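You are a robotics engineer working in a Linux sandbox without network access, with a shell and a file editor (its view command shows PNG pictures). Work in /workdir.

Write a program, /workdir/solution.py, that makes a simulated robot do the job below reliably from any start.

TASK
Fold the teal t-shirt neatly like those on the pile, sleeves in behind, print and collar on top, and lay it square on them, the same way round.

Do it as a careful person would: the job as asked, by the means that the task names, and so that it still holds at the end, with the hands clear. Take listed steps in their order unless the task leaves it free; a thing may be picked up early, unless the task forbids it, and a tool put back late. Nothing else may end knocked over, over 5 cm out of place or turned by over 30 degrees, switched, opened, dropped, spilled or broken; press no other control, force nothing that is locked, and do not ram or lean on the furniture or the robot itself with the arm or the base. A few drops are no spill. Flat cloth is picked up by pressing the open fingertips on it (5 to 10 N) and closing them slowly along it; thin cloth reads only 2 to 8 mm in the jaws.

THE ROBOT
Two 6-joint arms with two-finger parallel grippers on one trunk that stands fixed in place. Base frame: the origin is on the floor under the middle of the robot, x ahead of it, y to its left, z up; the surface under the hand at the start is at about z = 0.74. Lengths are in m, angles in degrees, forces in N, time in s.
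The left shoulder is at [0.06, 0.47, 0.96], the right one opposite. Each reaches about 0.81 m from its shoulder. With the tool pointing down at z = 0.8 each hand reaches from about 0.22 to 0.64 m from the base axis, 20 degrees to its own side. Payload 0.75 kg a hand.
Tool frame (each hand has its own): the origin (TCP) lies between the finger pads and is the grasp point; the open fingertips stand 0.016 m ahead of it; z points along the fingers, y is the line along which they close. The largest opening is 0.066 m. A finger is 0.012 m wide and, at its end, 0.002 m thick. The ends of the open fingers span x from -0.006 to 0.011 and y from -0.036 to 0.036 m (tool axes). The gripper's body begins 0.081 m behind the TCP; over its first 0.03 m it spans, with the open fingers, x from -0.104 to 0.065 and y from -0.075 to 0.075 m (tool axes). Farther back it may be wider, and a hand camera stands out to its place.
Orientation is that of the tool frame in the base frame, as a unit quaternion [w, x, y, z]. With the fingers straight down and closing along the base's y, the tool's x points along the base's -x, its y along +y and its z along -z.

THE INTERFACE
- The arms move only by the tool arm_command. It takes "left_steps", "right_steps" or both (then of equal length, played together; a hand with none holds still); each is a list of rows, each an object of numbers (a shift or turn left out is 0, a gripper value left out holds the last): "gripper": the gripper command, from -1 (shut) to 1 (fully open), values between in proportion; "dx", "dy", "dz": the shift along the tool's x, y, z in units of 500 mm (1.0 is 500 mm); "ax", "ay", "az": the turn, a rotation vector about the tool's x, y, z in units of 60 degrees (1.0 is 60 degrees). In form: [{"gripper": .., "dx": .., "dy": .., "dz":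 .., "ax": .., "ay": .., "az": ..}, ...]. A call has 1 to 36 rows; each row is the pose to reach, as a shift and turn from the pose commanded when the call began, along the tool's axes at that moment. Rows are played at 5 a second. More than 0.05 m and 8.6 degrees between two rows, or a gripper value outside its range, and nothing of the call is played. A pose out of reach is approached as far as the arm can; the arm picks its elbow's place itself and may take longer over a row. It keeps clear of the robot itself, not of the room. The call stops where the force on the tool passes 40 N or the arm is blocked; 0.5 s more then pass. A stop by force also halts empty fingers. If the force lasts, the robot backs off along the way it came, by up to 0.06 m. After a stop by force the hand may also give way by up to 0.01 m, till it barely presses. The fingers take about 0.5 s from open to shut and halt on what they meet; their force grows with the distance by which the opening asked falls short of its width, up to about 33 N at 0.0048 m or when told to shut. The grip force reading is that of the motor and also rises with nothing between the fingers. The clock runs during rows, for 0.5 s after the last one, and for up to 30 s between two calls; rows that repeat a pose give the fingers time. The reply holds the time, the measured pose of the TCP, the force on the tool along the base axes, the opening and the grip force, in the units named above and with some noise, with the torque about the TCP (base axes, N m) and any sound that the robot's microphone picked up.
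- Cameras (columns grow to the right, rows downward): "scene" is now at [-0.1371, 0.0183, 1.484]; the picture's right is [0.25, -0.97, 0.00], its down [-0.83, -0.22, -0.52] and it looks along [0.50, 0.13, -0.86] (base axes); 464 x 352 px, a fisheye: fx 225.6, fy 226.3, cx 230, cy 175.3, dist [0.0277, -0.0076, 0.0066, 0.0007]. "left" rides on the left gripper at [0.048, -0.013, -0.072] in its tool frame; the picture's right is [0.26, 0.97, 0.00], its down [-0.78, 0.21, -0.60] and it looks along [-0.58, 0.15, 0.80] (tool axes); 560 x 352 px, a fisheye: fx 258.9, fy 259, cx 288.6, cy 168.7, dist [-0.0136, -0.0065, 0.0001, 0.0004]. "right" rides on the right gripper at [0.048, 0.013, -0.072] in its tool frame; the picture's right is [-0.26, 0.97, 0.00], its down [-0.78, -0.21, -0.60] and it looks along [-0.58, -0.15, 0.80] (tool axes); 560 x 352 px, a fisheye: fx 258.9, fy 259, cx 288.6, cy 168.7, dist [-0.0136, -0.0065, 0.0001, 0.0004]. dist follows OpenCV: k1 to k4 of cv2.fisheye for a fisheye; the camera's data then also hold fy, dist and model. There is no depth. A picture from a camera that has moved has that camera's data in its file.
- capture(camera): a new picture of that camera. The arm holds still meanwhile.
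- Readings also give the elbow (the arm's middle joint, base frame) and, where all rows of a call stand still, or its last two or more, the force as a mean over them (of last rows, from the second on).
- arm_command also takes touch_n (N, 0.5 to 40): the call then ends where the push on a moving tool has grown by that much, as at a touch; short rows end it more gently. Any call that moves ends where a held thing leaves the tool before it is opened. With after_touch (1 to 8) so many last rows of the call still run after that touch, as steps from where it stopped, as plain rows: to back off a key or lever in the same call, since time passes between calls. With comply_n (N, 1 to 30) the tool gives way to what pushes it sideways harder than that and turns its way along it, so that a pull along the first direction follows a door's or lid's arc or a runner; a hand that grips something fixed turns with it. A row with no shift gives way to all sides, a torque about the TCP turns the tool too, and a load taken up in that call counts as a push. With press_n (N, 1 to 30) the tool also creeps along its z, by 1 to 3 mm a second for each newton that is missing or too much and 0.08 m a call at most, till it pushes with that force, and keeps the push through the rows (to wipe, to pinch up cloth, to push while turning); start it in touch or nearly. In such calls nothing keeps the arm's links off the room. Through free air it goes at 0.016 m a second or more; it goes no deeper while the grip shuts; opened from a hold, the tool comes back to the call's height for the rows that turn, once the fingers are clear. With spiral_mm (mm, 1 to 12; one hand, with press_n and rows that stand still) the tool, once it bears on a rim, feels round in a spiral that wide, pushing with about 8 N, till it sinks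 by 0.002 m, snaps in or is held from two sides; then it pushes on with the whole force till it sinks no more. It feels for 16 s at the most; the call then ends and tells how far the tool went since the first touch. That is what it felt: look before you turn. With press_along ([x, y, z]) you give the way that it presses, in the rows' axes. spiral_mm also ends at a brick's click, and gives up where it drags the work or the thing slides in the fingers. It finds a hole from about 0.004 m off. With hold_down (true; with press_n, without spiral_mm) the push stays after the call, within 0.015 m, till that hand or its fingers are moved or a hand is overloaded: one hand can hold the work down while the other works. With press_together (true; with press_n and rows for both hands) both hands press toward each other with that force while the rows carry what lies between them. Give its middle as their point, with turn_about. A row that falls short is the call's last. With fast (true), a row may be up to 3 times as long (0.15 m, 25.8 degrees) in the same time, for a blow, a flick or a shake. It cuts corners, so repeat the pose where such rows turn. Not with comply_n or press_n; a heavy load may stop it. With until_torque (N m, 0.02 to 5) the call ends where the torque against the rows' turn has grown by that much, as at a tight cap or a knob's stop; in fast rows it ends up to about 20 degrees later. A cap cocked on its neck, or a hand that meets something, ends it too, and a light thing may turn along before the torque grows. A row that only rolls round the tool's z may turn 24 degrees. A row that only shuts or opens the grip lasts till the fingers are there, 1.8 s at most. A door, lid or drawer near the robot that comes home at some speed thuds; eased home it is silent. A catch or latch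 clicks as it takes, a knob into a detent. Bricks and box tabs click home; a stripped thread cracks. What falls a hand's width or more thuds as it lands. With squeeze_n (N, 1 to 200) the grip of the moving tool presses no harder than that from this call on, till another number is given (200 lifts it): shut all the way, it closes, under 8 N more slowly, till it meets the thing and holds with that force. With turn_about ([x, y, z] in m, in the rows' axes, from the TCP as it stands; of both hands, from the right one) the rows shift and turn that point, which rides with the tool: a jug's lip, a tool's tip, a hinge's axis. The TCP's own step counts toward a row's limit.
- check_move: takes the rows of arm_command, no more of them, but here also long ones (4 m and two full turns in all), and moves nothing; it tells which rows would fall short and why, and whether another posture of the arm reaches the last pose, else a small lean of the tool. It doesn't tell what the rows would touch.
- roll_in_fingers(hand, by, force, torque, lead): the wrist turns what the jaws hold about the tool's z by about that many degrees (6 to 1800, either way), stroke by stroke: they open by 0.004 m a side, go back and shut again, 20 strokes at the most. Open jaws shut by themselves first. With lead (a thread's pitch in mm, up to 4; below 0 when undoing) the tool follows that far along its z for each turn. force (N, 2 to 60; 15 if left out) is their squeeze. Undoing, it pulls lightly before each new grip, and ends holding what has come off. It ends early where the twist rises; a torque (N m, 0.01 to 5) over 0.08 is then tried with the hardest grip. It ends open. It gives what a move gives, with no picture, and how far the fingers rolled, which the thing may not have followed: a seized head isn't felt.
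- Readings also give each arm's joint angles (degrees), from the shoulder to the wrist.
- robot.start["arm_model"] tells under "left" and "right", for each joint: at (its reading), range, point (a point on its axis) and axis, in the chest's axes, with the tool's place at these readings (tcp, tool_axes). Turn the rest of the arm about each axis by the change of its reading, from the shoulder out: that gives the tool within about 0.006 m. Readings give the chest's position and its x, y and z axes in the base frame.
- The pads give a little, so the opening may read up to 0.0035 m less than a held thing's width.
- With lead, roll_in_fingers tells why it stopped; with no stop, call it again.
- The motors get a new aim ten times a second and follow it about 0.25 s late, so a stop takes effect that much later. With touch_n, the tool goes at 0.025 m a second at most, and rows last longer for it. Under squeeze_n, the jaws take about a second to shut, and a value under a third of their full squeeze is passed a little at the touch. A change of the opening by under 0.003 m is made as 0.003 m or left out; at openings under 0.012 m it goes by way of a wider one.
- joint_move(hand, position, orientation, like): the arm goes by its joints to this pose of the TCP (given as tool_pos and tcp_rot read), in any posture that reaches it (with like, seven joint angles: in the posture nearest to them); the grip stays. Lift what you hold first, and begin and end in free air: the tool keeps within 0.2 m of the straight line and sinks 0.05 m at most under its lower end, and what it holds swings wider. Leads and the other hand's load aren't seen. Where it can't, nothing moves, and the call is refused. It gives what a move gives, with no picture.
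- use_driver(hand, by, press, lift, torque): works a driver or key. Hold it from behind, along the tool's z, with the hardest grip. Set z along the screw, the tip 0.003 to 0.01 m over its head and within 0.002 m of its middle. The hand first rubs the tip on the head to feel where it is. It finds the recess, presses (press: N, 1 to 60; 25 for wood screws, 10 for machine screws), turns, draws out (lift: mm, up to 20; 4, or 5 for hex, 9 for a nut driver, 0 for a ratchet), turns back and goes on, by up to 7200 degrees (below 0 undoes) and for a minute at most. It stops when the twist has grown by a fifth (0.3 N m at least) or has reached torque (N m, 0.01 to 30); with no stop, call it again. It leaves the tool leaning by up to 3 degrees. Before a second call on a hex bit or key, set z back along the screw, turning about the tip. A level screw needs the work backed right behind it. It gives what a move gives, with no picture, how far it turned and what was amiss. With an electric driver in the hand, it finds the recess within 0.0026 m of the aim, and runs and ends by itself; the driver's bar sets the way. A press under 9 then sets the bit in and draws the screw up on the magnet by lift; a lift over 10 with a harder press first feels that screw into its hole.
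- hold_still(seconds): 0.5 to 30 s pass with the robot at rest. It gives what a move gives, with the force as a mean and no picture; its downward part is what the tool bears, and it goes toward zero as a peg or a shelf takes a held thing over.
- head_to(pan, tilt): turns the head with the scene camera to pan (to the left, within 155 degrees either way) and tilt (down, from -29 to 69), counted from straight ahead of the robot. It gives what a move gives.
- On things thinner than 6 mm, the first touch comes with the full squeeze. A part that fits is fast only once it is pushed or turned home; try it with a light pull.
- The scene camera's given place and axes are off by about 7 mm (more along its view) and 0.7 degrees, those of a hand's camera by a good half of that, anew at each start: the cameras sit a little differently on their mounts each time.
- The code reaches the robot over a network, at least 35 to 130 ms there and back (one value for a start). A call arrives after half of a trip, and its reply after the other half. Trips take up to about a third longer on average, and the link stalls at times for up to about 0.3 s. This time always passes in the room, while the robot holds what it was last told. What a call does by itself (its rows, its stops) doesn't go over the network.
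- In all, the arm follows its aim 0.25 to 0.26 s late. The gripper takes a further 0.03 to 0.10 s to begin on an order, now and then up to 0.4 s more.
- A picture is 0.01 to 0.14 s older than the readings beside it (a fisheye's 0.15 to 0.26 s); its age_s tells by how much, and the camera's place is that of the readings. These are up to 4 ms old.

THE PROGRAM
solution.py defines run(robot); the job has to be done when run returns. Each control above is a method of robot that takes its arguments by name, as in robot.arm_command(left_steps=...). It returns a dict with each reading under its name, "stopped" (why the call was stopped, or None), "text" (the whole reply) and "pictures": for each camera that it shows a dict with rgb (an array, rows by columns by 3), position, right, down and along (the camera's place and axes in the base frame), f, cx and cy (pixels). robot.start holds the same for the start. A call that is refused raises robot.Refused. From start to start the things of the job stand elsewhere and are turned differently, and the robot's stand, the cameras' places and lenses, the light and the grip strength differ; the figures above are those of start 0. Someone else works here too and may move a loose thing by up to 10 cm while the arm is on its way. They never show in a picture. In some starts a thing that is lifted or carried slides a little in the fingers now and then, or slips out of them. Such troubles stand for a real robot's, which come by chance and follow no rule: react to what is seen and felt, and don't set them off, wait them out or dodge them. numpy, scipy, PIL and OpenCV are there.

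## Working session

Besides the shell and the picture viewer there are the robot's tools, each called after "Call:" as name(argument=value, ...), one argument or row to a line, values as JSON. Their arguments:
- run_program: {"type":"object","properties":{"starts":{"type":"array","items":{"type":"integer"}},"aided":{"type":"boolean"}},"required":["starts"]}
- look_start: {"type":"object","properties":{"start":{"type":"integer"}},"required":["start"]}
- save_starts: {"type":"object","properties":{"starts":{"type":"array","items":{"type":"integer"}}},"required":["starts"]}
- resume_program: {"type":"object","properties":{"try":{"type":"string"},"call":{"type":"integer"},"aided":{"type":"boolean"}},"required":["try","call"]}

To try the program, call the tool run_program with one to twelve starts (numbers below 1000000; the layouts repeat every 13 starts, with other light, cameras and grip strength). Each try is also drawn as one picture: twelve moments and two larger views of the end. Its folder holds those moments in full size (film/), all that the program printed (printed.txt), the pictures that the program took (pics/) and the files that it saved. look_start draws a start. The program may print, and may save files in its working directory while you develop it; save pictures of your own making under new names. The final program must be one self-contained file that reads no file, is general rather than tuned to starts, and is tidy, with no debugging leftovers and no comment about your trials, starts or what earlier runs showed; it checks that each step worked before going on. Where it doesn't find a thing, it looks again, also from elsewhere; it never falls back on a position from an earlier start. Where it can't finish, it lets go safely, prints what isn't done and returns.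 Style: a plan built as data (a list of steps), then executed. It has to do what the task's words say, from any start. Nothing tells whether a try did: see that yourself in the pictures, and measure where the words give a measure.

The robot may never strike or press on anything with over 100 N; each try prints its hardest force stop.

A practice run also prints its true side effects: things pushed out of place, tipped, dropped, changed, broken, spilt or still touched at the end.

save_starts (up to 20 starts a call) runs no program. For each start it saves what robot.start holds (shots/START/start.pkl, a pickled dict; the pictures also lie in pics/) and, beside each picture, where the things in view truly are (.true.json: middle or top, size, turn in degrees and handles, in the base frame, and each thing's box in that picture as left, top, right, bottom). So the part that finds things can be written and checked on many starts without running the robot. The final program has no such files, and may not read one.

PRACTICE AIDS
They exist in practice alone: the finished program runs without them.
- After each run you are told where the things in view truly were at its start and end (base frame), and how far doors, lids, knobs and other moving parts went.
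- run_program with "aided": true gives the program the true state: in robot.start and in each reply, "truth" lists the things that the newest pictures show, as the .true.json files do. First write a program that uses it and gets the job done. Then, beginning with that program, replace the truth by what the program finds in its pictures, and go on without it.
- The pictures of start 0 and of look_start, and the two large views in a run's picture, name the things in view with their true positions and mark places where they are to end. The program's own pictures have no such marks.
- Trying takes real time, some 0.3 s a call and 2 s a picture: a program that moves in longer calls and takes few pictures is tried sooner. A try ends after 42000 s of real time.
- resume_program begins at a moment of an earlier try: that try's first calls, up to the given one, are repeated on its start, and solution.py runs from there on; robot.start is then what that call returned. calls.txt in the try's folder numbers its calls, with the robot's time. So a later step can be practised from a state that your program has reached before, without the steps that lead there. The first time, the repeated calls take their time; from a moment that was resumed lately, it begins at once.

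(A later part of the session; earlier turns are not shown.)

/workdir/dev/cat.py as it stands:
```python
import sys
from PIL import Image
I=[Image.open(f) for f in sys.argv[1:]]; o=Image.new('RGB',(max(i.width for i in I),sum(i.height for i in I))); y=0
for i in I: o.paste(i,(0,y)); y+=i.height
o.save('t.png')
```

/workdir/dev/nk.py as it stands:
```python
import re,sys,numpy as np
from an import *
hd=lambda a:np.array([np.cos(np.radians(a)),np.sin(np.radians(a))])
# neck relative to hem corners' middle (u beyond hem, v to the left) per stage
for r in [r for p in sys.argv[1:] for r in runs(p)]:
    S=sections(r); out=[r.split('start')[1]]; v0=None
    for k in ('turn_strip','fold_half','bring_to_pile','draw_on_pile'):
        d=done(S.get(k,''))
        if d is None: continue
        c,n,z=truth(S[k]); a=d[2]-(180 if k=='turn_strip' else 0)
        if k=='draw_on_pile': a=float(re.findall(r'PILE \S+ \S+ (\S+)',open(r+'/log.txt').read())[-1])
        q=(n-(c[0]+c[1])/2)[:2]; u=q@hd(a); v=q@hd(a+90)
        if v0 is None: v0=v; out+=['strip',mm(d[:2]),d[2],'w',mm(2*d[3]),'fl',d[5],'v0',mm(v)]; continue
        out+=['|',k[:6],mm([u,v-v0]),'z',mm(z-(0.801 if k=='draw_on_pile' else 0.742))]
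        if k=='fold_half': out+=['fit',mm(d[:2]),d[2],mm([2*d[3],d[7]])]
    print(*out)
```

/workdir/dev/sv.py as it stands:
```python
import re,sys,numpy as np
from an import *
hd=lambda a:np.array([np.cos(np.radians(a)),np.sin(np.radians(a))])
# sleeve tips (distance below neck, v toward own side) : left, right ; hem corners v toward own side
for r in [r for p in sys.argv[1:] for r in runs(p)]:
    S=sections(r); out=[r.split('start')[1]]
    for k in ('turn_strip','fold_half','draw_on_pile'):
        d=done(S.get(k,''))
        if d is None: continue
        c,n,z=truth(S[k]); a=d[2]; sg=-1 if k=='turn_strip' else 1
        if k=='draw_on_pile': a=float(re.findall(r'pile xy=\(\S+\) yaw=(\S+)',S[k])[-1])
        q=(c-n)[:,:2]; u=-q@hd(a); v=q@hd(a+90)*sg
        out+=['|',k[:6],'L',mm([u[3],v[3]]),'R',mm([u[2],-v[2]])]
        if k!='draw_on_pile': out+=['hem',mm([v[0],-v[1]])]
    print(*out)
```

Call:
run_program(
  starts=[143,144,145,146,147,148,149,150,151,153,154,155],
  aided=true,
)

```text
start 143: the program ran to its end; ended at 157 s after 88 calls; force stops 0; side effects: none; picture: runs/020_start143/film.png
truly, at the start (base frame, m): teal t-shirt middle [0.423, 0.035, 0.742], its own corners (two of the hem, then the upper outer ends) [[0.192, 0.142, 0.742], [0.252, -0.153, 0.742], [0.567, -0.171, 0.743], [0.476, 0.281, 0.743]], the middle of its top edge [0.599, 0.071, 0.742], 100% lying open; folded teal t-shirt middle [0.344, -0.401, 0.791], turned -78.0 degrees; folded teal t-shirt middle [0.343, -0.392, 0.77], turned -76.0 degrees
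truly, at the end (base frame, m): teal t-shirt middle [0.335, -0.402, 0.813], its own corners (two of the hem, then the upper outer ends) [[0.422, -0.341, 0.808], [0.408, -0.429, 0.817], [0.311, -0.463, 0.811], [0.369, -0.429, 0.823]], the middle of its top edge [0.43, -0.379, 0.809], 28% lying open; folded teal t-shirt middle [0.344, -0.401, 0.791], turned -78.0 degrees; folded teal t-shirt middle [0.343, -0.392, 0.77], turned -76.0 degrees; folded teal t-shirt middle [0.34, -0.399, 0.75], turned -79.0 degrees
The shirt lies folded on the pile.

start 144: the program ran to its end; ended at 137 s after 83 calls; force stops 0; side effects: none; picture: runs/020_start144/film.png
truly, at the start (base frame, m): teal t-shirt middle [0.453, 0.061, 0.742], its own corners (two of the hem, then the upper outer ends) [[0.244, 0.206, 0.742], [0.252, -0.095, 0.742], [0.56, -0.166, 0.743], [0.547, 0.294, 0.743]], the middle of its top edge [0.633, 0.066, 0.742], 100% lying open; folded teal t-shirt middle [0.348, -0.386, 0.791], turned -84.0 degrees; folded teal t-shirt middle [0.348, -0.378, 0.77], turned -83.0 degrees; folded teal t-shirt middle [0.343, -0.385, 0.75], turned -86.0 degrees
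truly, at the end (base frame, m): teal t-shirt middle [0.339, -0.393, 0.813], its own corners (two of the hem, then the upper outer ends) [[0.431, -0.346, 0.808], [0.423, -0.424, 0.814], [0.3, -0.419, 0.815], [0.375, -0.419, 0.816]], the middle of its top edge [0.433, -0.376, 0.81], 28% lying open; folded teal t-shirt middle [0.348, -0.386, 0.791], turned -84.0 degrees; folded teal t-shirt middle [0.348, -0.378, 0.77], turned -83.0 degrees; folded teal t-shirt middle [0.343, -0.385, 0.75], turned -86.0 degrees
The shirt lies folded on the pile.

start 145: the program ran to its end; ended at 131 s after 79 calls; force stops 0; side effects: none; picture: runs/020_start145/film.png
truly, at the start (base frame, m): teal t-shirt middle [0.423, 0.016, 0.742], its own corners (two of the hem, then the upper outer ends) [[0.241, 0.195, 0.742], [0.198, -0.103, 0.742], [0.49, -0.226, 0.743], [0.555, 0.23, 0.743]], the middle of its top edge [0.601, -0.009, 0.742], 100% lying open; folded teal t-shirt middle [0.357, -0.362, 0.791], turned -79.0 degrees; folded teal t-shirt middle [0.357, -0.353, 0.77], turned -77.0 degrees; folded teal t-shirt middle [0.353, -0.361, 0.75], turned -80.0 degrees
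truly, at the end (base frame, m): teal t-shirt middle [0.356, -0.361, 0.813], its own corners (two of the hem, then the upper outer ends) [[0.443, -0.319, 0.809], [0.441, -0.382, 0.81], [0.332, -0.395, 0.818], [0.386, -0.379, 0.807]], the middle of its top edge [0.449, -0.36, 0.809], 28% lying open; folded teal t-shirt middle [0.357, -0.362, 0.791], turned -79.0 degrees; folded teal t-shirt middle [0.357, -0.353, 0.77], turned -77.0 degrees; folded teal t-shirt middle [0.353, -0.361, 0.75], turned -80.0 degrees
The shirt lies folded on the pile.

start 146: the program ran to its end; ended at 147 s after 83 calls; force stops 0; side effects: none; picture: runs/020_start146/film.png
truly, at the start (base frame, m): teal t-shirt middle [0.474, -0.041, 0.742], its own corners (two of the hem, then the upper outer ends) [[0.275, 0.117, 0.742], [0.263, -0.184, 0.742], [0.566, -0.275, 0.743], [0.583, 0.185, 0.743]], the middle of its top edge [0.654, -0.048, 0.742], 100% lying open; folded teal t-shirt middle [0.453, -0.484, 0.791], turned -112.0 degrees; folded teal t-shirt middle [0.453, -0.48, 0.77], turned -111.0 degrees
truly, at the end (base frame, m): teal t-shirt middle [0.448, -0.473, 0.812], its own corners (two of the hem, then the upper outer ends) [[0.554, -0.464, 0.808], [0.51, -0.553, 0.817], [0.443, -0.449, 0.806], [0.469, -0.509, 0.814]], the middle of its top edge [0.529, -0.514, 0.808], 28% lying open; folded teal t-shirt middle [0.453, -0.484, 0.791], turned -112.0 degrees; folded teal t-shirt middle [0.453, -0.48, 0.77], turned -111.0 degrees; folded teal t-shirt middle [0.445, -0.484, 0.75], turned -114.0 degrees
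The shirt lies folded on the pile.

start 147: the program ran to its end; ended at 169 s after 105 calls; force stops 1, the hardest at 52 N; side effects: none; picture: runs/020_start147/film.png
truly, at the start (base frame, m): teal t-shirt middle [0.495, -0.087, 0.742], its own corners (two of the hem, then the upper outer ends) [[0.26, 0.01, 0.742], [0.332, -0.282, 0.742], [0.648, -0.286, 0.743], [0.538, 0.161, 0.743]], the middle of its top edge [0.67, -0.044, 0.742], 100% lying open; folded teal t-shirt middle [0.367, -0.467, 0.791], turned -102.0 degrees; folded teal t-shirt middle [0.367, -0.462, 0.77], turned -101.0 degrees; folded teal t-shirt middle [0.36, -0.467, 0.75], turned -104.0 degrees
truly, at the end (base frame, m): teal t-shirt middle [0.362, -0.467, 0.813], its own corners (two of the hem, then the upper outer ends) [[0.447, -0.459, 0.808], [0.401, -0.521, 0.818], [0.374, -0.454, 0.805], [0.401, -0.497, 0.82]], the middle of its top edge [0.455, -0.489, 0.812], 28% lying open; folded teal t-shirt middle [0.367, -0.467, 0.791], turned -102.0 degrees; folded teal t-shirt middle [0.367, -0.462, 0.77], turned -101.0 degrees; folded teal t-shirt middle [0.36, -0.467, 0.75], turned -104.0 degrees
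Could not fold it in half: stopped in row 4 (right hand): the force on the tool passed its limit at 52 N (the readings are from after the stop); the commanded pose is now the measured one. Trying again.
The shirt lies folded on the pile.

start 148: the program ran to its end; ended at 136 s after 80 calls; force stops 0; side effects: none; picture: runs/020_start148/film.png
truly, at the start (base frame, m): teal t-shirt middle [0.484, 0.015, 0.742], its own corners (two of the hem, then the upper outer ends) [[0.344, 0.227, 0.742], [0.24, -0.056, 0.743], [0.5, -0.236, 0.743], [0.658, 0.197, 0.743]], the middle of its top edge [0.654, -0.047, 0.742], 100% lying open; folded teal t-shirt middle [0.38, -0.409, 0.791], turned -60.0 degrees; folded teal t-shirt middle [0.376, -0.408, 0.77], turned -59.0 degrees; folded teal t-shirt middle [0.375, -0.414, 0.75], turned -61.0 degrees
truly, at the end (base frame, m): teal t-shirt middle [0.38, -0.416, 0.813], its own corners (two of the hem, then the upper outer ends) [[0.445, -0.353, 0.808], [0.477, -0.432, 0.816], [0.368, -0.424, 0.806], [0.419, -0.437, 0.819]], the middle of its top edge [0.465, -0.377, 0.81], 28% lying open; folded teal t-shirt middle [0.378, -0.427, 0.791], turned -60.0 degrees; folded teal t-shirt middle [0.376, -0.408, 0.77], turned -59.0 degrees; folded teal t-shirt middle [0.375, -0.414, 0.75], turned -61.0 degrees
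The shirt lies folded on the pile.

start 149: the program ran to its end; ended at 143 s after 82 calls; force stops 0; side effects: none; picture: runs/020_start149/film.png
truly, at the start (base frame, m): teal t-shirt middle [0.426, -0.061, 0.742], its own corners (two of the hem, then the upper outer ends) [[0.225, 0.095, 0.742], [0.216, -0.206, 0.742], [0.52, -0.294, 0.743], [0.534, 0.166, 0.743]], the middle of its top edge [0.606, -0.066, 0.742], 100% lying open; folded teal t-shirt middle [0.366, -0.437, 0.791], turned -110.0 degrees; folded teal t-shirt middle [0.365, -0.433, 0.77], turned -109.0 degrees; folded teal t-shirt middle [0.357, -0.437, 0.75], turned -111.0 degrees
truly, at the end (base frame, m): teal t-shirt middle [0.35, -0.435, 0.813], its own corners (two of the hem, then the upper outer ends) [[0.43, -0.432, 0.809], [0.403, -0.472, 0.809], [0.368, -0.42, 0.806], [0.369, -0.486, 0.818]], the middle of its top edge [0.446, -0.47, 0.803], 28% lying open; folded teal t-shirt middle [0.365, -0.437, 0.791], turned -110.0 degrees; folded teal t-shirt middle [0.365, -0.433, 0.77], turned -109.0 degrees; folded teal t-shirt middle [0.357, -0.437, 0.75], turned -111.0 degrees
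The shirt lies folded on the pile.

start 150: the program ran to its end; ended at 171 s after 103 calls; force stops 0; side effects: none; picture: runs/020_start150/film.png
truly, at the start (base frame, m): teal t-shirt middle [0.441, -0.047, 0.742], its own corners (two of the hem, then the upper outer ends) [[0.215, 0.069, 0.742], [0.262, -0.228, 0.742], [0.577, -0.259, 0.743], [0.504, 0.196, 0.743]], the middle of its top edge [0.619, -0.019, 0.742], 100% lying open; folded teal t-shirt middle [0.346, -0.446, 0.791], turned -72.0 degrees; folded teal t-shirt middle [0.344, -0.437, 0.77], turned -71.0 degrees; folded teal t-shirt middle [0.341, -0.445, 0.75], turned -73.0 degrees
truly, at the end (base frame, m): teal t-shirt middle [0.334, -0.44, 0.813], its own corners (two of the hem, then the upper outer ends) [[0.411, -0.375, 0.809], [0.423, -0.446, 0.812], [0.32, -0.428, 0.805], [0.378, -0.471, 0.819]], the middle of its top edge [0.413, -0.409, 0.807], 27% lying open; folded teal t-shirt middle [0.346, -0.446, 0.791], turned -72.0 degrees; folded teal t-shirt middle [0.344, -0.437, 0.77], turned -71.0 degrees; folded teal t-shirt middle [0.341, -0.445, 0.75], turned -73.0 degrees
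The shirt lies folded on the pile.

start 151: the program ran to its end; ended at 136 s after 82 calls; force stops 0; side effects: none; picture: runs/020_start151/film.png
truly, at the start (base frame, m): teal t-shirt middle [0.433, -0.077, 0.742], its own corners (two of the hem, then the upper outer ends) [[0.211, 0.048, 0.742], [0.247, -0.251, 0.742], [0.561, -0.293, 0.743], [0.505, 0.164, 0.743]], the middle of its top edge [0.612, -0.055, 0.742], 100% lying open; folded teal t-shirt middle [0.363, -0.419, 0.791], turned -71.0 degrees; folded teal t-shirt middle [0.361, -0.41, 0.77], turned -70.0 degrees; folded teal t-shirt middle [0.358, -0.418, 0.75], turned -72.0 degrees
truly, at the end (base frame, m): teal t-shirt middle [0.359, -0.432, 0.813], its own corners (two of the hem, then the upper outer ends) [[0.428, -0.394, 0.809], [0.439, -0.44, 0.813], [0.374, -0.413, 0.806], [0.405, -0.472, 0.821]], the middle of its top edge [0.451, -0.398, 0.805], 27% lying open; folded teal t-shirt middle [0.357, -0.436, 0.791], turned -73.0 degrees; folded teal t-shirt middle [0.361, -0.41, 0.77], turned -70.0 degrees; folded teal t-shirt middle [0.358, -0.418, 0.75], turned -72.0 degrees
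The shirt lies folded on the pile.

start 153: the program ran to its end; ended at 54 s after 36 calls; force stops 0; side effects: none; picture: runs/020_start153/film.png
truly, at the start (base frame, m): teal t-shirt middle [0.428, 0.04, 0.742], its own corners (two of the hem, then the upper outer ends) [[0.189, 0.127, 0.742], [0.275, -0.162, 0.742], [0.591, -0.152, 0.743], [0.46, 0.29, 0.743]], the middle of its top edge [0.601, 0.091, 0.742], 100% lying open; folded teal t-shirt middle [0.351, -0.337, 0.791], turned -114.0 degrees; folded teal t-shirt middle [0.35, -0.334, 0.77], turned -113.0 degrees; folded teal t-shirt middle [0.342, -0.337, 0.75], turned -116.0 degrees
truly, at the end (base frame, m): teal t-shirt middle [0.474, 0.056, 0.747], its own corners (two of the hem, then the upper outer ends) [[0.535, -0.145, 0.744], [0.365, -0.103, 0.742], [0.306, 0.12, 0.753], [0.473, 0.138, 0.774]], the middle of its top edge [0.507, 0.225, 0.742], 74% lying open; folded teal t-shirt middle [0.351, -0.337, 0.791], turned -114.0 degrees; folded teal t-shirt middle [0.35, -0.334, 0.77], turned -113.0 degrees; folded teal t-shirt middle [0.342, -0.337, 0.75], turned -116.0 degrees
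Could not lay it on its print, one side in: the cloth is not seen in the shape that it should have. Trying again.
Stopped: the cloth is not seen in the shape that it should have. Not done: lay it on its print, one side in; fold the other side in; turn its collar toward the robot; fold it in half; slide it up to the pile; lay it square on the pile.

start 154: the program ran to its end; ended at 138 s after 79 calls; force stops 0; side effects: none; picture: runs/020_start154/film.png
truly, at the start (base frame, m): teal t-shirt middle [0.502, -0.089, 0.742], its own corners (two of the hem, then the upper outer ends) [[0.292, 0.056, 0.742], [0.301, -0.245, 0.742], [0.609, -0.316, 0.743], [0.596, 0.144, 0.743]], the middle of its top edge [0.682, -0.084, 0.742], 100% lying open
truly, at the end (base frame, m): teal t-shirt middle [0.508, -0.492, 0.812], its own corners (two of the hem, then the upper outer ends) [[0.596, -0.465, 0.809], [0.583, -0.526, 0.813], [0.502, -0.497, 0.808], [0.535, -0.542, 0.815]], the middle of its top edge [0.605, -0.483, 0.806], 27% lying open; folded teal t-shirt middle [0.516, -0.495, 0.791], turned -90.0 degrees; folded teal t-shirt middle [0.518, -0.49, 0.77], turned -89.0 degrees; folded teal t-shirt middle [0.513, -0.496, 0.75], turned -92.0 degrees
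The shirt lies folded on the pile.

start 155: the program ran to its end; ended at 139 s after 80 calls; force stops 0; side effects: none; picture: runs/020_start155/film.png
truly, at the start (base frame, m): teal t-shirt middle [0.401, 0.07, 0.742], its own corners (two of the hem, then the upper outer ends) [[0.198, 0.224, 0.742], [0.194, -0.077, 0.742], [0.498, -0.162, 0.743], [0.505, 0.298, 0.743]], the middle of its top edge [0.581, 0.067, 0.742], 100% lying open; folded teal t-shirt middle [0.337, -0.327, 0.791], turned -72.0 degrees; folded teal t-shirt middle [0.335, -0.318, 0.77], turned -71.0 degrees; folded teal t-shirt middle [0.332, -0.326, 0.75], turned -73.0 degrees
truly, at the end (base frame, m): teal t-shirt middle [0.329, -0.328, 0.813], its own corners (two of the hem, then the upper outer ends) [[0.396, -0.269, 0.816], [0.389, -0.338, 0.816], [0.339, -0.324, 0.806], [0.375, -0.346, 0.82]], the middle of its top edge [0.419, -0.298, 0.803], 28% lying open; folded teal t-shirt middle [0.337, -0.327, 0.791], turned -72.0 degrees; folded teal t-shirt middle [0.335, -0.318, 0.77], turned -71.0 degrees; folded teal t-shirt middle [0.332, -0.326, 0.75], turned -73.0 degrees
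The shirt lies folded on the pile.
```

```bash
cd /workdir/dev; python3 nk.py 020 | cut -d'|' -f1,2,4 | sed 's/\[ */[/g; s/  */ /g'; python3 fin2.py 020 6;  python3 sv.py 020 | sed 's/\[ */[/g; s/  */ /g'; sed -n '/== flip_over/,$p' ../runs/020_start153/log.txt | grep -v '^TOP\|^PIC' | cut -c1-200 | head -24; sed 's/\[ */[/g' ../runs/020_start153/log.txt | grep DONE | cut -c1-200
```

```text
143 strip [434 -5] 179.0 w 162 fl -0.028 v0 -2 | fold_h [23 15] z 40 fit [549 -8] -5.1 [176 176] | draw_o [16 5] z 41
144 strip [438 -2] 178.1 w 158 fl -0.028 v0 5 | fold_h [15 18] z 55 fit [561 4] -14.6 [180 164] | draw_o [7 4] z 40
145 strip [442 -1] 179.6 w 154 fl -0.012 v0 -10 | fold_h [13 13] z 47 fit [552 2] -3.8 [172 167] | draw_o [5 -1] z 39
146 strip [429 7] 175.7 w 160 fl -0.038 v0 -7 | fold_h [7 13] z 43 fit [542 7] -12.0 [180 165] | draw_o [-1 1] z 39
147 strip [440 -1] 179.1 w 152 fl -0.003 v0 3 | fold_h [38 19] z 35 fit [571 6] -2.9 [180 173] | draw_o [30 4] z 39
148 strip [436 -5] 177.3 w 156 fl -0.025 v0 12 | fold_h [23 8] z 50 fit [544 -8] -9.1 [178 158] | draw_o [11 -1] z 38
149 strip [442 -1] 178.9 w 152 fl -0.005 v0 2 | fold_h [39 2] z 43 fit [565 4] -0.7 [166 175] | draw_o [34 -9] z 36
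150 strip [457 -57] 170.7 w 150 fl -0.01 v0 10 | fold_h [10 14] z 36 fit [568 4] -8.3 [170 161] | draw_o [-3 -8] z 31
151 strip [440 -5] 177.9 w 152 fl -0.004 v0 12 | fold_h [33 11] z 34 fit [563 -2] -3.3 [166 175] | draw_o [23 0] z 35
153
154 strip [440 -4] 182.2 w 154 fl -0.023 v0 9 | fold_h [23 13] z 31 fit [562 8] -7.3 [172 157] | draw_o [16 4] z 33
155 strip [442 -1] 182.5 w 156 fl 0.021 v0 1 | fold_h [35 8] z 39 fit [556 15] 3.1 [168 174] | draw_o [27 -4] z 36
143 off [20  4] pile [190 174] L [87 93 98] R [-84 -82 -82] u [ 92 -95] top 41 open 0.28
144 off [-12  17] pile [187 172] L [83 91 95] R [-91 -89 -86] u [ 92 -86] top 40 open 0.28
145 off [ -5 -12] pile [184 168] L [97 95 91] R [-75 -81 -91] u [ 99 -82] top 39 open 0.28
146 off [-24   1] pile [181 165] L [ 90  95 101] R [-74 -76 -74] u [ 91 -83] top 39 open 0.28
147 off [-8 -4] pile [191 174] L [ 91  98 103] R [-86 -85 -88] u [ 93 -91] top 39 open 0.28
148 off [-6  3] pile [185 169] L [87 83 83] R [-85 -88 -92] u [ 94 -92] top 38 open 0.28
149 off [ -4 -18] pile [193 176] L [87 92 93] R [-89 -86 -80] u [  90 -103] top 36 open 0.28
150 off [-8  7] pile [183 168] L [ 90  97 103] R [-71 -70 -71] u [ 96 -80] top 31 open 0.27
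151 off [ -5 -27] pile [190 175] L [81 85 88] R [-90 -89 -92] u [ 91 -98] top 35 open 0.27
154 off [-12  -4] pile [187 171] L [88 91 90] R [-82 -78 -77] u [ 90 -92] top 33 open 0.27
155 off [16 -9] pile [192 176] L [ 93  97 100] R [-77 -84 -84] u [ 92 -94] top 36 open 0.28
143 | turn_s L [90 -54] R [97 -30] hem [43 38] | fold_h L [73 -39] R [139 56] hem [30 55] | draw_o L [71 -35] R [135 55]
144 | turn_s L [92 -60] R [86 -37] hem [38 48] | fold_h L [74 -47] R [142 33] hem [18 63] | draw_o L [63 -35] R [137 26]
145 | turn_s L [85 -48] R [83 -43] hem [40 20] | fold_h L [79 -26] R [123 22] hem [28 35] | draw_o L [65 -7] R [122 12]
146 | turn_s L [85 -42] R [75 -62] hem [57 42] | fold_h L [67 -22] R [114 -22] hem [44 55] | draw_o L [58 -16] R [103 -32]
147 | turn_s L [79 -44] R [63 -50] hem [26 32] | fold_h L [63 -35] R [95 -6] hem [6 51] | draw_o L [52 -18] R [86 -20]
148 | turn_s L [83 -56] R [88 -50] hem [33 57] | fold_h L [72 -35] R [119 7] hem [25 65] | draw_o L [70 -27] R [107 -10]
149 | turn_s L [85 -60] R [87 -46] hem [24 28] | fold_h L [76 -44] R [95 -17] hem [18 27] | draw_o L [68 -39] R [90 -24]
150 | turn_s L [88 -67] R [69 -40] hem [29 50] | fold_h L [67 -48] R [112 1] hem [9 58] | draw_o L [52 -48] R [94 -11]
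151 | turn_s L [84 -61] R [75 -36] hem [11 36] | fold_h L [68 -54] R [89 0] hem [0 46] | draw_o L [69 -54] R [77 -13]
153
154 | turn_s L [92 -69] R [97 -34] hem [27 44] | fold_h L [69 -56] R [108 21] hem [9 53] | draw_o L [70 -59] R [103 14]
155 | turn_s L [77 -52] R [72 -39] hem [25 27] | fold_h L [59 -36] R [94 11] hem [15 33] | draw_o L [57 -31] R [84 -1]
== flip_over
 t=23.8 l aim=[0.379 0.174] h=0.018 err=[3 1 8] Fz=3.5 w=0.0369 r aim=[ 0.359 -0.126] h=0.018 err=[3 2 6] Fz=3.7 w=0.0366
TRUTH [[0.298, -0.155, 0.742], [0.597, -0.166, 0.742], [0.688, 0.06, 0.742], [0.241, 0.161, 0.743]] [0.483, 0.19, 0.742] top 0.771 corners [[0.597, -0.166, 0.742], [0.535, 0.193, 0.742], [0.232, 0.153
change 0.0
 t=25.6 l aim=[0.376 0.173] h=-0.004 err=[ 6 -2 11] Fz=11.6 w=0.0351 r aim=[ 0.356 -0.128] h=-0.004 err=[ 7  6 10] Fz=9.7 w=0.0357
 t=26.6 l aim=[0.376 0.173] h=-0.004 err=[ 6 -3 11] Fz=11.9 w=0.0033 r aim=[ 0.356 -0.128] h=-0.004 err=[ 7  6 10] Fz=9.7 w=0.0024
 t=34.0 l aim=[0.59  0.176] h=0.010 err=[-2 -5  4] Fz=4.4 w=0.0033 r aim=[ 0.59  -0.128] h=0.008 err=[-3  5  2] Fz=3.3 w=0.0021
TRUTH [[0.538, -0.143, 0.744], [0.366, -0.104, 0.742], [0.306, 0.12, 0.753], [0.481, 0.144, 0.779]] [0.515, 0.221, 0.743] top 0.779 corners [[0.593, -0.154, 0.744], [0.59, 0.205, 0.741], [0.306, 0.12,
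 t=35.9 l aim=[0.59  0.176] h=0.070 err=[ -6  -2 -17] Fz=-5.6 w=0.0495 r aim=[ 0.59  -0.128] h=0.068 err=[ -7   1 -20] Fz=-6.4 w=0.0495
 t=37.9 l aim=[0.36 0.31] h=0.150 err=[ 3  0 -1] Fz=-1.7 w=0.0396 r aim=[ 0.4  -0.25] h=0.170 err=[ 2  3 -5] Fz=-0.9 w=0.0396
TRUTH [[0.535, -0.145, 0.744], [0.365, -0.103, 0.742], [0.306, 0.12, 0.753], [0.473, 0.138, 0.774]] [0.507, 0.225, 0.742] top 0.774 corners [[0.59, -0.157, 0.742], [0.588, 0.207, 0.748], [0.306, 0.12,
fit xy=(0.500,0.022) yaw=80.3 l=0.300 r=0.098 fl=0.000 fr=-0.167 len=0.385 [0.8633 0.0066]
fit xy=(0.522,0.027) yaw=91.0 l=0.300 r=0.075 fl=0.000 fr=0.014 len=0.385 [0.9044 0.0059]
fit xy=(0.521,0.025) yaw=87.6 l=0.300 r=0.076 fl=0.000 fr=-0.055 len=0.385 [0.9031 0.0055]
TRUTH [[0.535, -0.145, 0.744], [0.365, -0.103, 0.742], [0.306, 0.12, 0.753], [0.473, 0.138, 0.774]] [0.507, 0.225, 0.742] top 0.774 corners [[0.59, -0.157, 0.742], [0.588, 0.207, 0.748], [0.306, 0.12,
fit xy=(0.504,0.024) yaw=90.5 l=0.300 r=0.092 fl=0.000 fr=0.009 len=0.385 [0.872  0.0068]
fit xy=(0.535,0.036) yaw=93.8 l=0.300 r=0.060 fl=0.000 fr=0.060 len=0.385 [0.9272 0.0072]
fit xy=(0.507,0.050) yaw=78.8 l=0.300 r=0.091 fl=0.000 fr=-0.200 len=0.385 [0.8739 0.0065]
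TRUTH [[0.535, -0.145, 0.744], [0.365, -0.103, 0.742], [0.306, 0.12, 0.753], [0.473, 0.138, 0.774]] [0.507, 0.225, 0.742] top 0.774 corners [[0.59, -0.157, 0.742], [0.588, 0.207, 0.748], [0.306, 0.12,
fit xy=(0.535,0.030) yaw=92.3 l=0.300 r=0.065 fl=0.000 fr=0.025 len=0.385 [0.9253 0.0066]
fit xy=(0.538,0.031) yaw=92.4 l=0.300 r=0.063 fl=0.000 fr=0.027 len=0.385 [0.9294 0.0067]
fit xy=(0.506,0.022) yaw=85.5 l=0.300 r=0.095 fl=0.000 fr=-0.090 len=0.385 [0.8757 0.0053]
 t=44.4 l aim=[0.36 0.31] h=0.150 err=[ 0  1 -2] Fz=-1.2 w=0.0396
 t=45.5 r aim=[ 0.4  -0.25] h=0.170 err=[ 1  1 -5] Fz=-1.2 w=0.0396
DONE xy=(0.411,0.027) yaw=16.3 l=0.300 r=0.300 fl=0.000 fr=0.000 len=0.385 | pile xy=(0.336,-0.345) yaw=-24.9 l=0.085 r=0.085 fl=0.000 fr=0.000 len=0.180 cor [0. 0.] dz 0.0013
DONE xy=(0.459,0.027) yaw=87.4 l=0.300 r=0.300 fl=0.000 fr=0.000 len=0.385 | pile xy=(0.336,-0.345) yaw=-24.9 l=0.085 r=0.085 fl=0.000 fr=0.000 len=0.180 cor [0.0051 0.0059] dz 0.0013
```

View /workdir/dev/t.png

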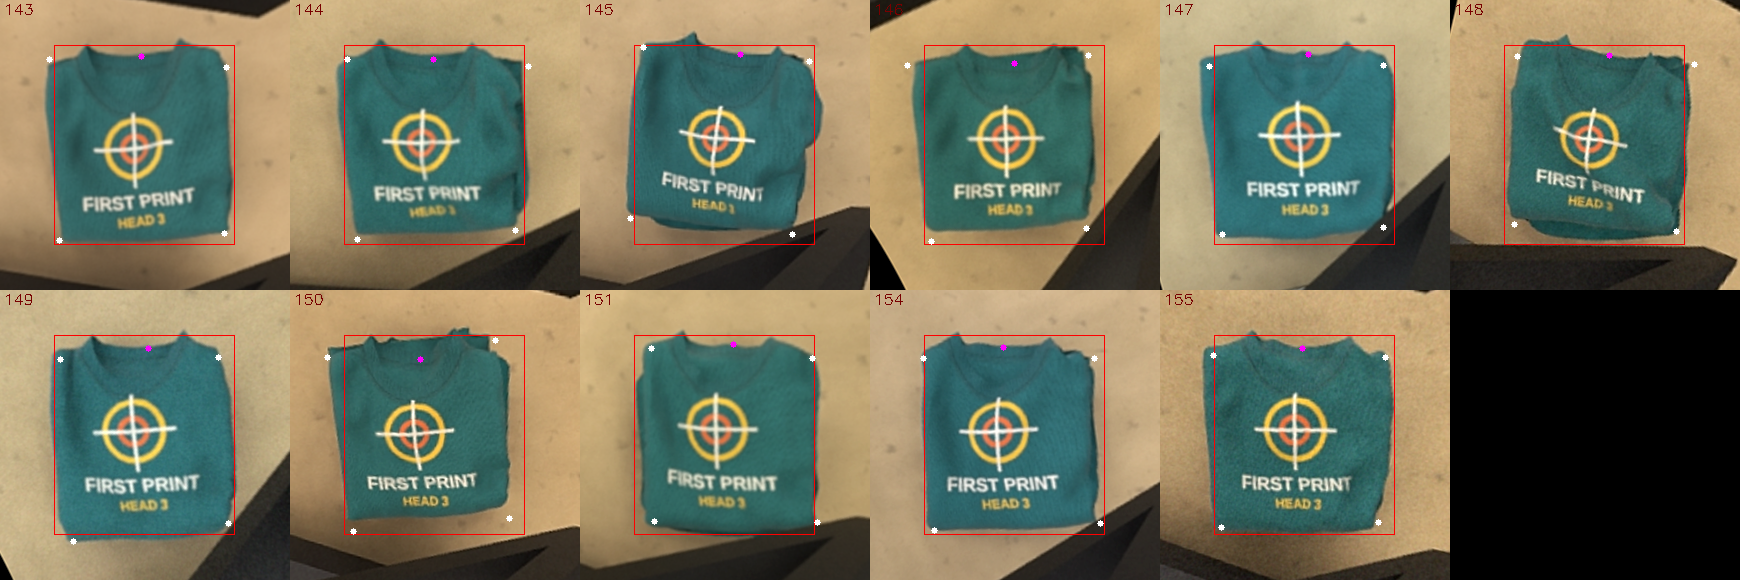

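```bash
cd /workdir/dev; cat st.py; XR=0.2,0.72 YR=-0.22,0.28 python3 st.py 020_start153 4 0.0013 expect_flat_shirt:look turn_shirt:look flip_over:held flip_over:look; cp t.png t2.png;  XR=0.2,0.72 YR=-0.22,0.28 python3 st.py 020 12 0.0039 turn_shirt:look; python3 cat.py t2.png t.png; cp t.png t2.png; XR=0.2,0.72 YR=-0.22,0.28 python3 st.py 020 12 0.0039 flip_over:look; python3 cat.py t2.png t.png; sed -n '/== turn_shirt/,/== flip/p' ../runs/020_start153/log.txt | grep '^ t=' | cut -c1-200
```

```text
import sys,glob,os,re
from geo import *
# st.py RUN cols res step:tag[:n] ... : rectified scene pictures by step and tag (look, hover, held)
runs=sorted(glob.glob(f'/workdir/runs/{sys.argv[1]}*'),key=lambda r:int(r.split('start')[1])); cols=int(sys.argv[2]); res=float(sys.argv[3])
if os.environ.get('S'): runs=[r for r in runs if r.split('start')[1] in os.environ['S'].split(',')]
xr=tuple(map(float,os.environ.get('XR','0.24,0.68').split(','))); yr=tuple(map(float,os.environ.get('YR','-0.22,0.26').split(','))); z=float(os.environ.get('Z',0.748))
ims=[]
def pics(r):
    out=[]; step=None
    for l in open(r+'/log.txt'):
        if l.startswith('=='): step=l.split()[1]
        if l.startswith('PIC scene'): out.append((step,l.split()[3]))
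    return list(zip(out,sorted(glob.glob(r+'/pics/*_scene.png'))[1:]))
if __name__=='__main__':
  for r in runs:
    P=pics(r)
    for spec in sys.argv[4:]:
        s,t,*n=spec.split(':'); fs=[f for k,f in P if k==(s,t)]
        if n and n[0]=='all': pass
        else: fs=fs[int(n[0]):][:1] if n else fs[-1:]
        for f in fs or [None]:
            if f is None: ims.append(None); continue
            im=top(load(f),z,xr,yr,res); im=np.clip(im*(235/np.percentile(im,97)),0,255).astype(np.uint8)
            for x in np.arange(0,1,0.1):
                for y in np.arange(-0.7,0.6,0.1): cv2.circle(im,(int((yr[1]-y)/res),int((xr[1]-x)/res)),1,(255,0,0),-1)
            cv2.putText(im,r.split('start')[1]+' '+os.path.basename(f)[:3],(3,14),0,0.5,(120,0,0)); ims.append(im)
  z0=[i for i in ims if i is not None][0]*0; ims=[z0 if i is None else i for i in ims]
  while len(ims)%cols: ims.append(z0)
  save('/workdir/dev/t.png',np.vstack([np.hstack(ims[i:i+cols]) for i in range(0,len(ims),cols)]))
 t=8.7 l aim=[0.451 0.166] h=0.020 err=[ 4 -1  8] Fz=3.5 w=0.0399 r aim=[ 0.348 -0.085] h=0.020 err=[3 3 6] Fz=3.5 w=0.0402
 t=9.9 l aim=[0.448 0.166] h=-0.002 err=[5 0 7] Fz=3.5 w=0.0399 r aim=[ 0.344 -0.088] h=-0.002 err=[5 3 6] Fz=3.5 w=0.0402
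 t=10.7 l aim=[0.448 0.166] h=-0.006 err=[6 0 9] Fz=5.8 w=0.0399 r aim=[ 0.344 -0.088] h=-0.006 err=[5 4 8] Fz=4.5 w=0.0399
 t=11.5 l aim=[0.448 0.166] h=-0.008 err=[ 6  0 10] Fz=10.2 w=0.0396 r aim=[ 0.344 -0.088] h=-0.009 err=[ 5  4 11] Fz=9.7 w=0.0399
 t=15.4 l aim=[0.327 0.096] h=-0.006 err=[9 3 9] Fz=8.3 w=0.0399 r aim=[ 0.56  -0.074] h=-0.007 err=[-1  9 12] Fz=8.2 w=0.0399
 t=16.6 l aim=[0.327 0.096] h=0.060 err=[  1   6 -10] Fz=-5.0 w=0.0399 r aim=[ 0.56  -0.074] h=0.060 err=[ -8   2 -19] Fz=-5.5 w=0.0396
 t=21.4 l aim=[0.36 0.31] h=0.150 err=[ 0 -4  0] Fz=-1.2 w=0.0399 r aim=[ 0.4  -0.25] h=0.170 err=[ 0  4 -2] Fz=-0.3 w=0.0396
```

View /workdir/dev/t.png

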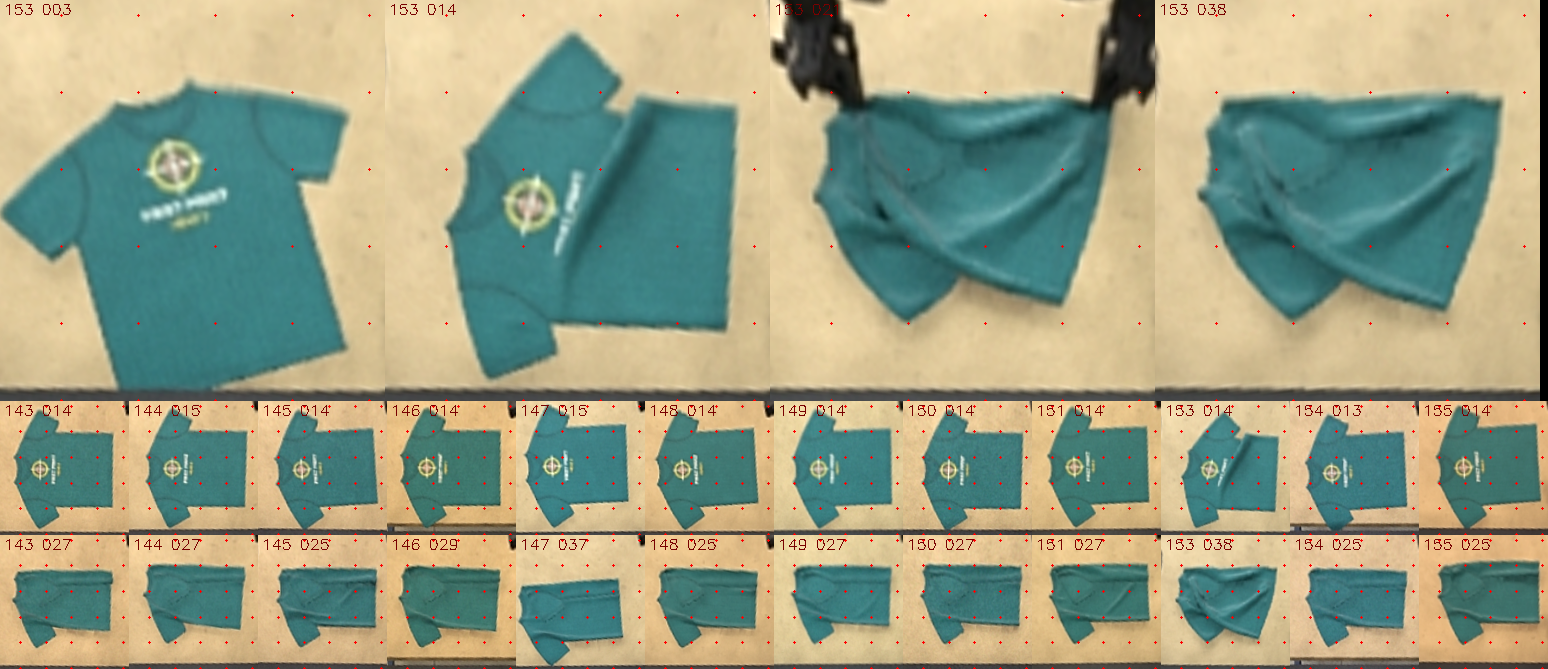

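```bash
cd /workdir; ls; ls dev | head -100; cat dev/mk.sh; wc -l dev/p0_head.py dev/p1_vision.py dev/p2_motion.py dev/p3_steps.py
```

```text
dev
pics
runs
shots
solution.py
start0
all.png
an.py
cat.py
cl.py
cu.py
cu2.py
e1.py
e2.py
e3.py
e4.py
e5.py
e6.py
e7.py
fin.py
fin2.py
geo.py
hp.py
hs.py
hw.py
lib0.py
log.txt
mk.sh
mock.py
mock2.py
multi.py
nk.py
old12
old14
old15
old16
old18
old19
p0_head.py
p1_vision.py
p2_motion.py
p3_old_tuck.py
p3_steps.py
pe.py
pf.py
pk.py
reach.py
sc.py
sc2.py
sheet.py
sl.py
st.py
sv.py
t.png
t2.png
t3.png
t4.png
t5.png
tc.py
tcol.py
tf.py
tfin.py
tfin2.py
tm.py
tm2.py
tmask.py
tops.py
tp.py
tp2.py
tq.py
tv1.py
tv2.py
v10.py
v13.py
v14.py
v15.py
v16.py
v17.py
v18.py
v19.py
v20.py
w10.py
w9.py
wbase.py
wd.py
wdev.py
x1.py
#!/bin/bash
# mk.sh [variant file]: builds solution.py; without a variant, the plain program
cd /workdir/dev
if [ -n "$1" ]; then cat p0_head.py p1_vision.py p2_motion.py p3_steps.py wdev.py $1 > ../solution.py; else cat p0_head.py p1_vision.py p2_motion.py p3_steps.py > ../solution.py; fi
   62 dev/p0_head.py
  287 dev/p1_vision.py
  140 dev/p2_motion.py
  445 dev/p3_steps.py
  934 total
```

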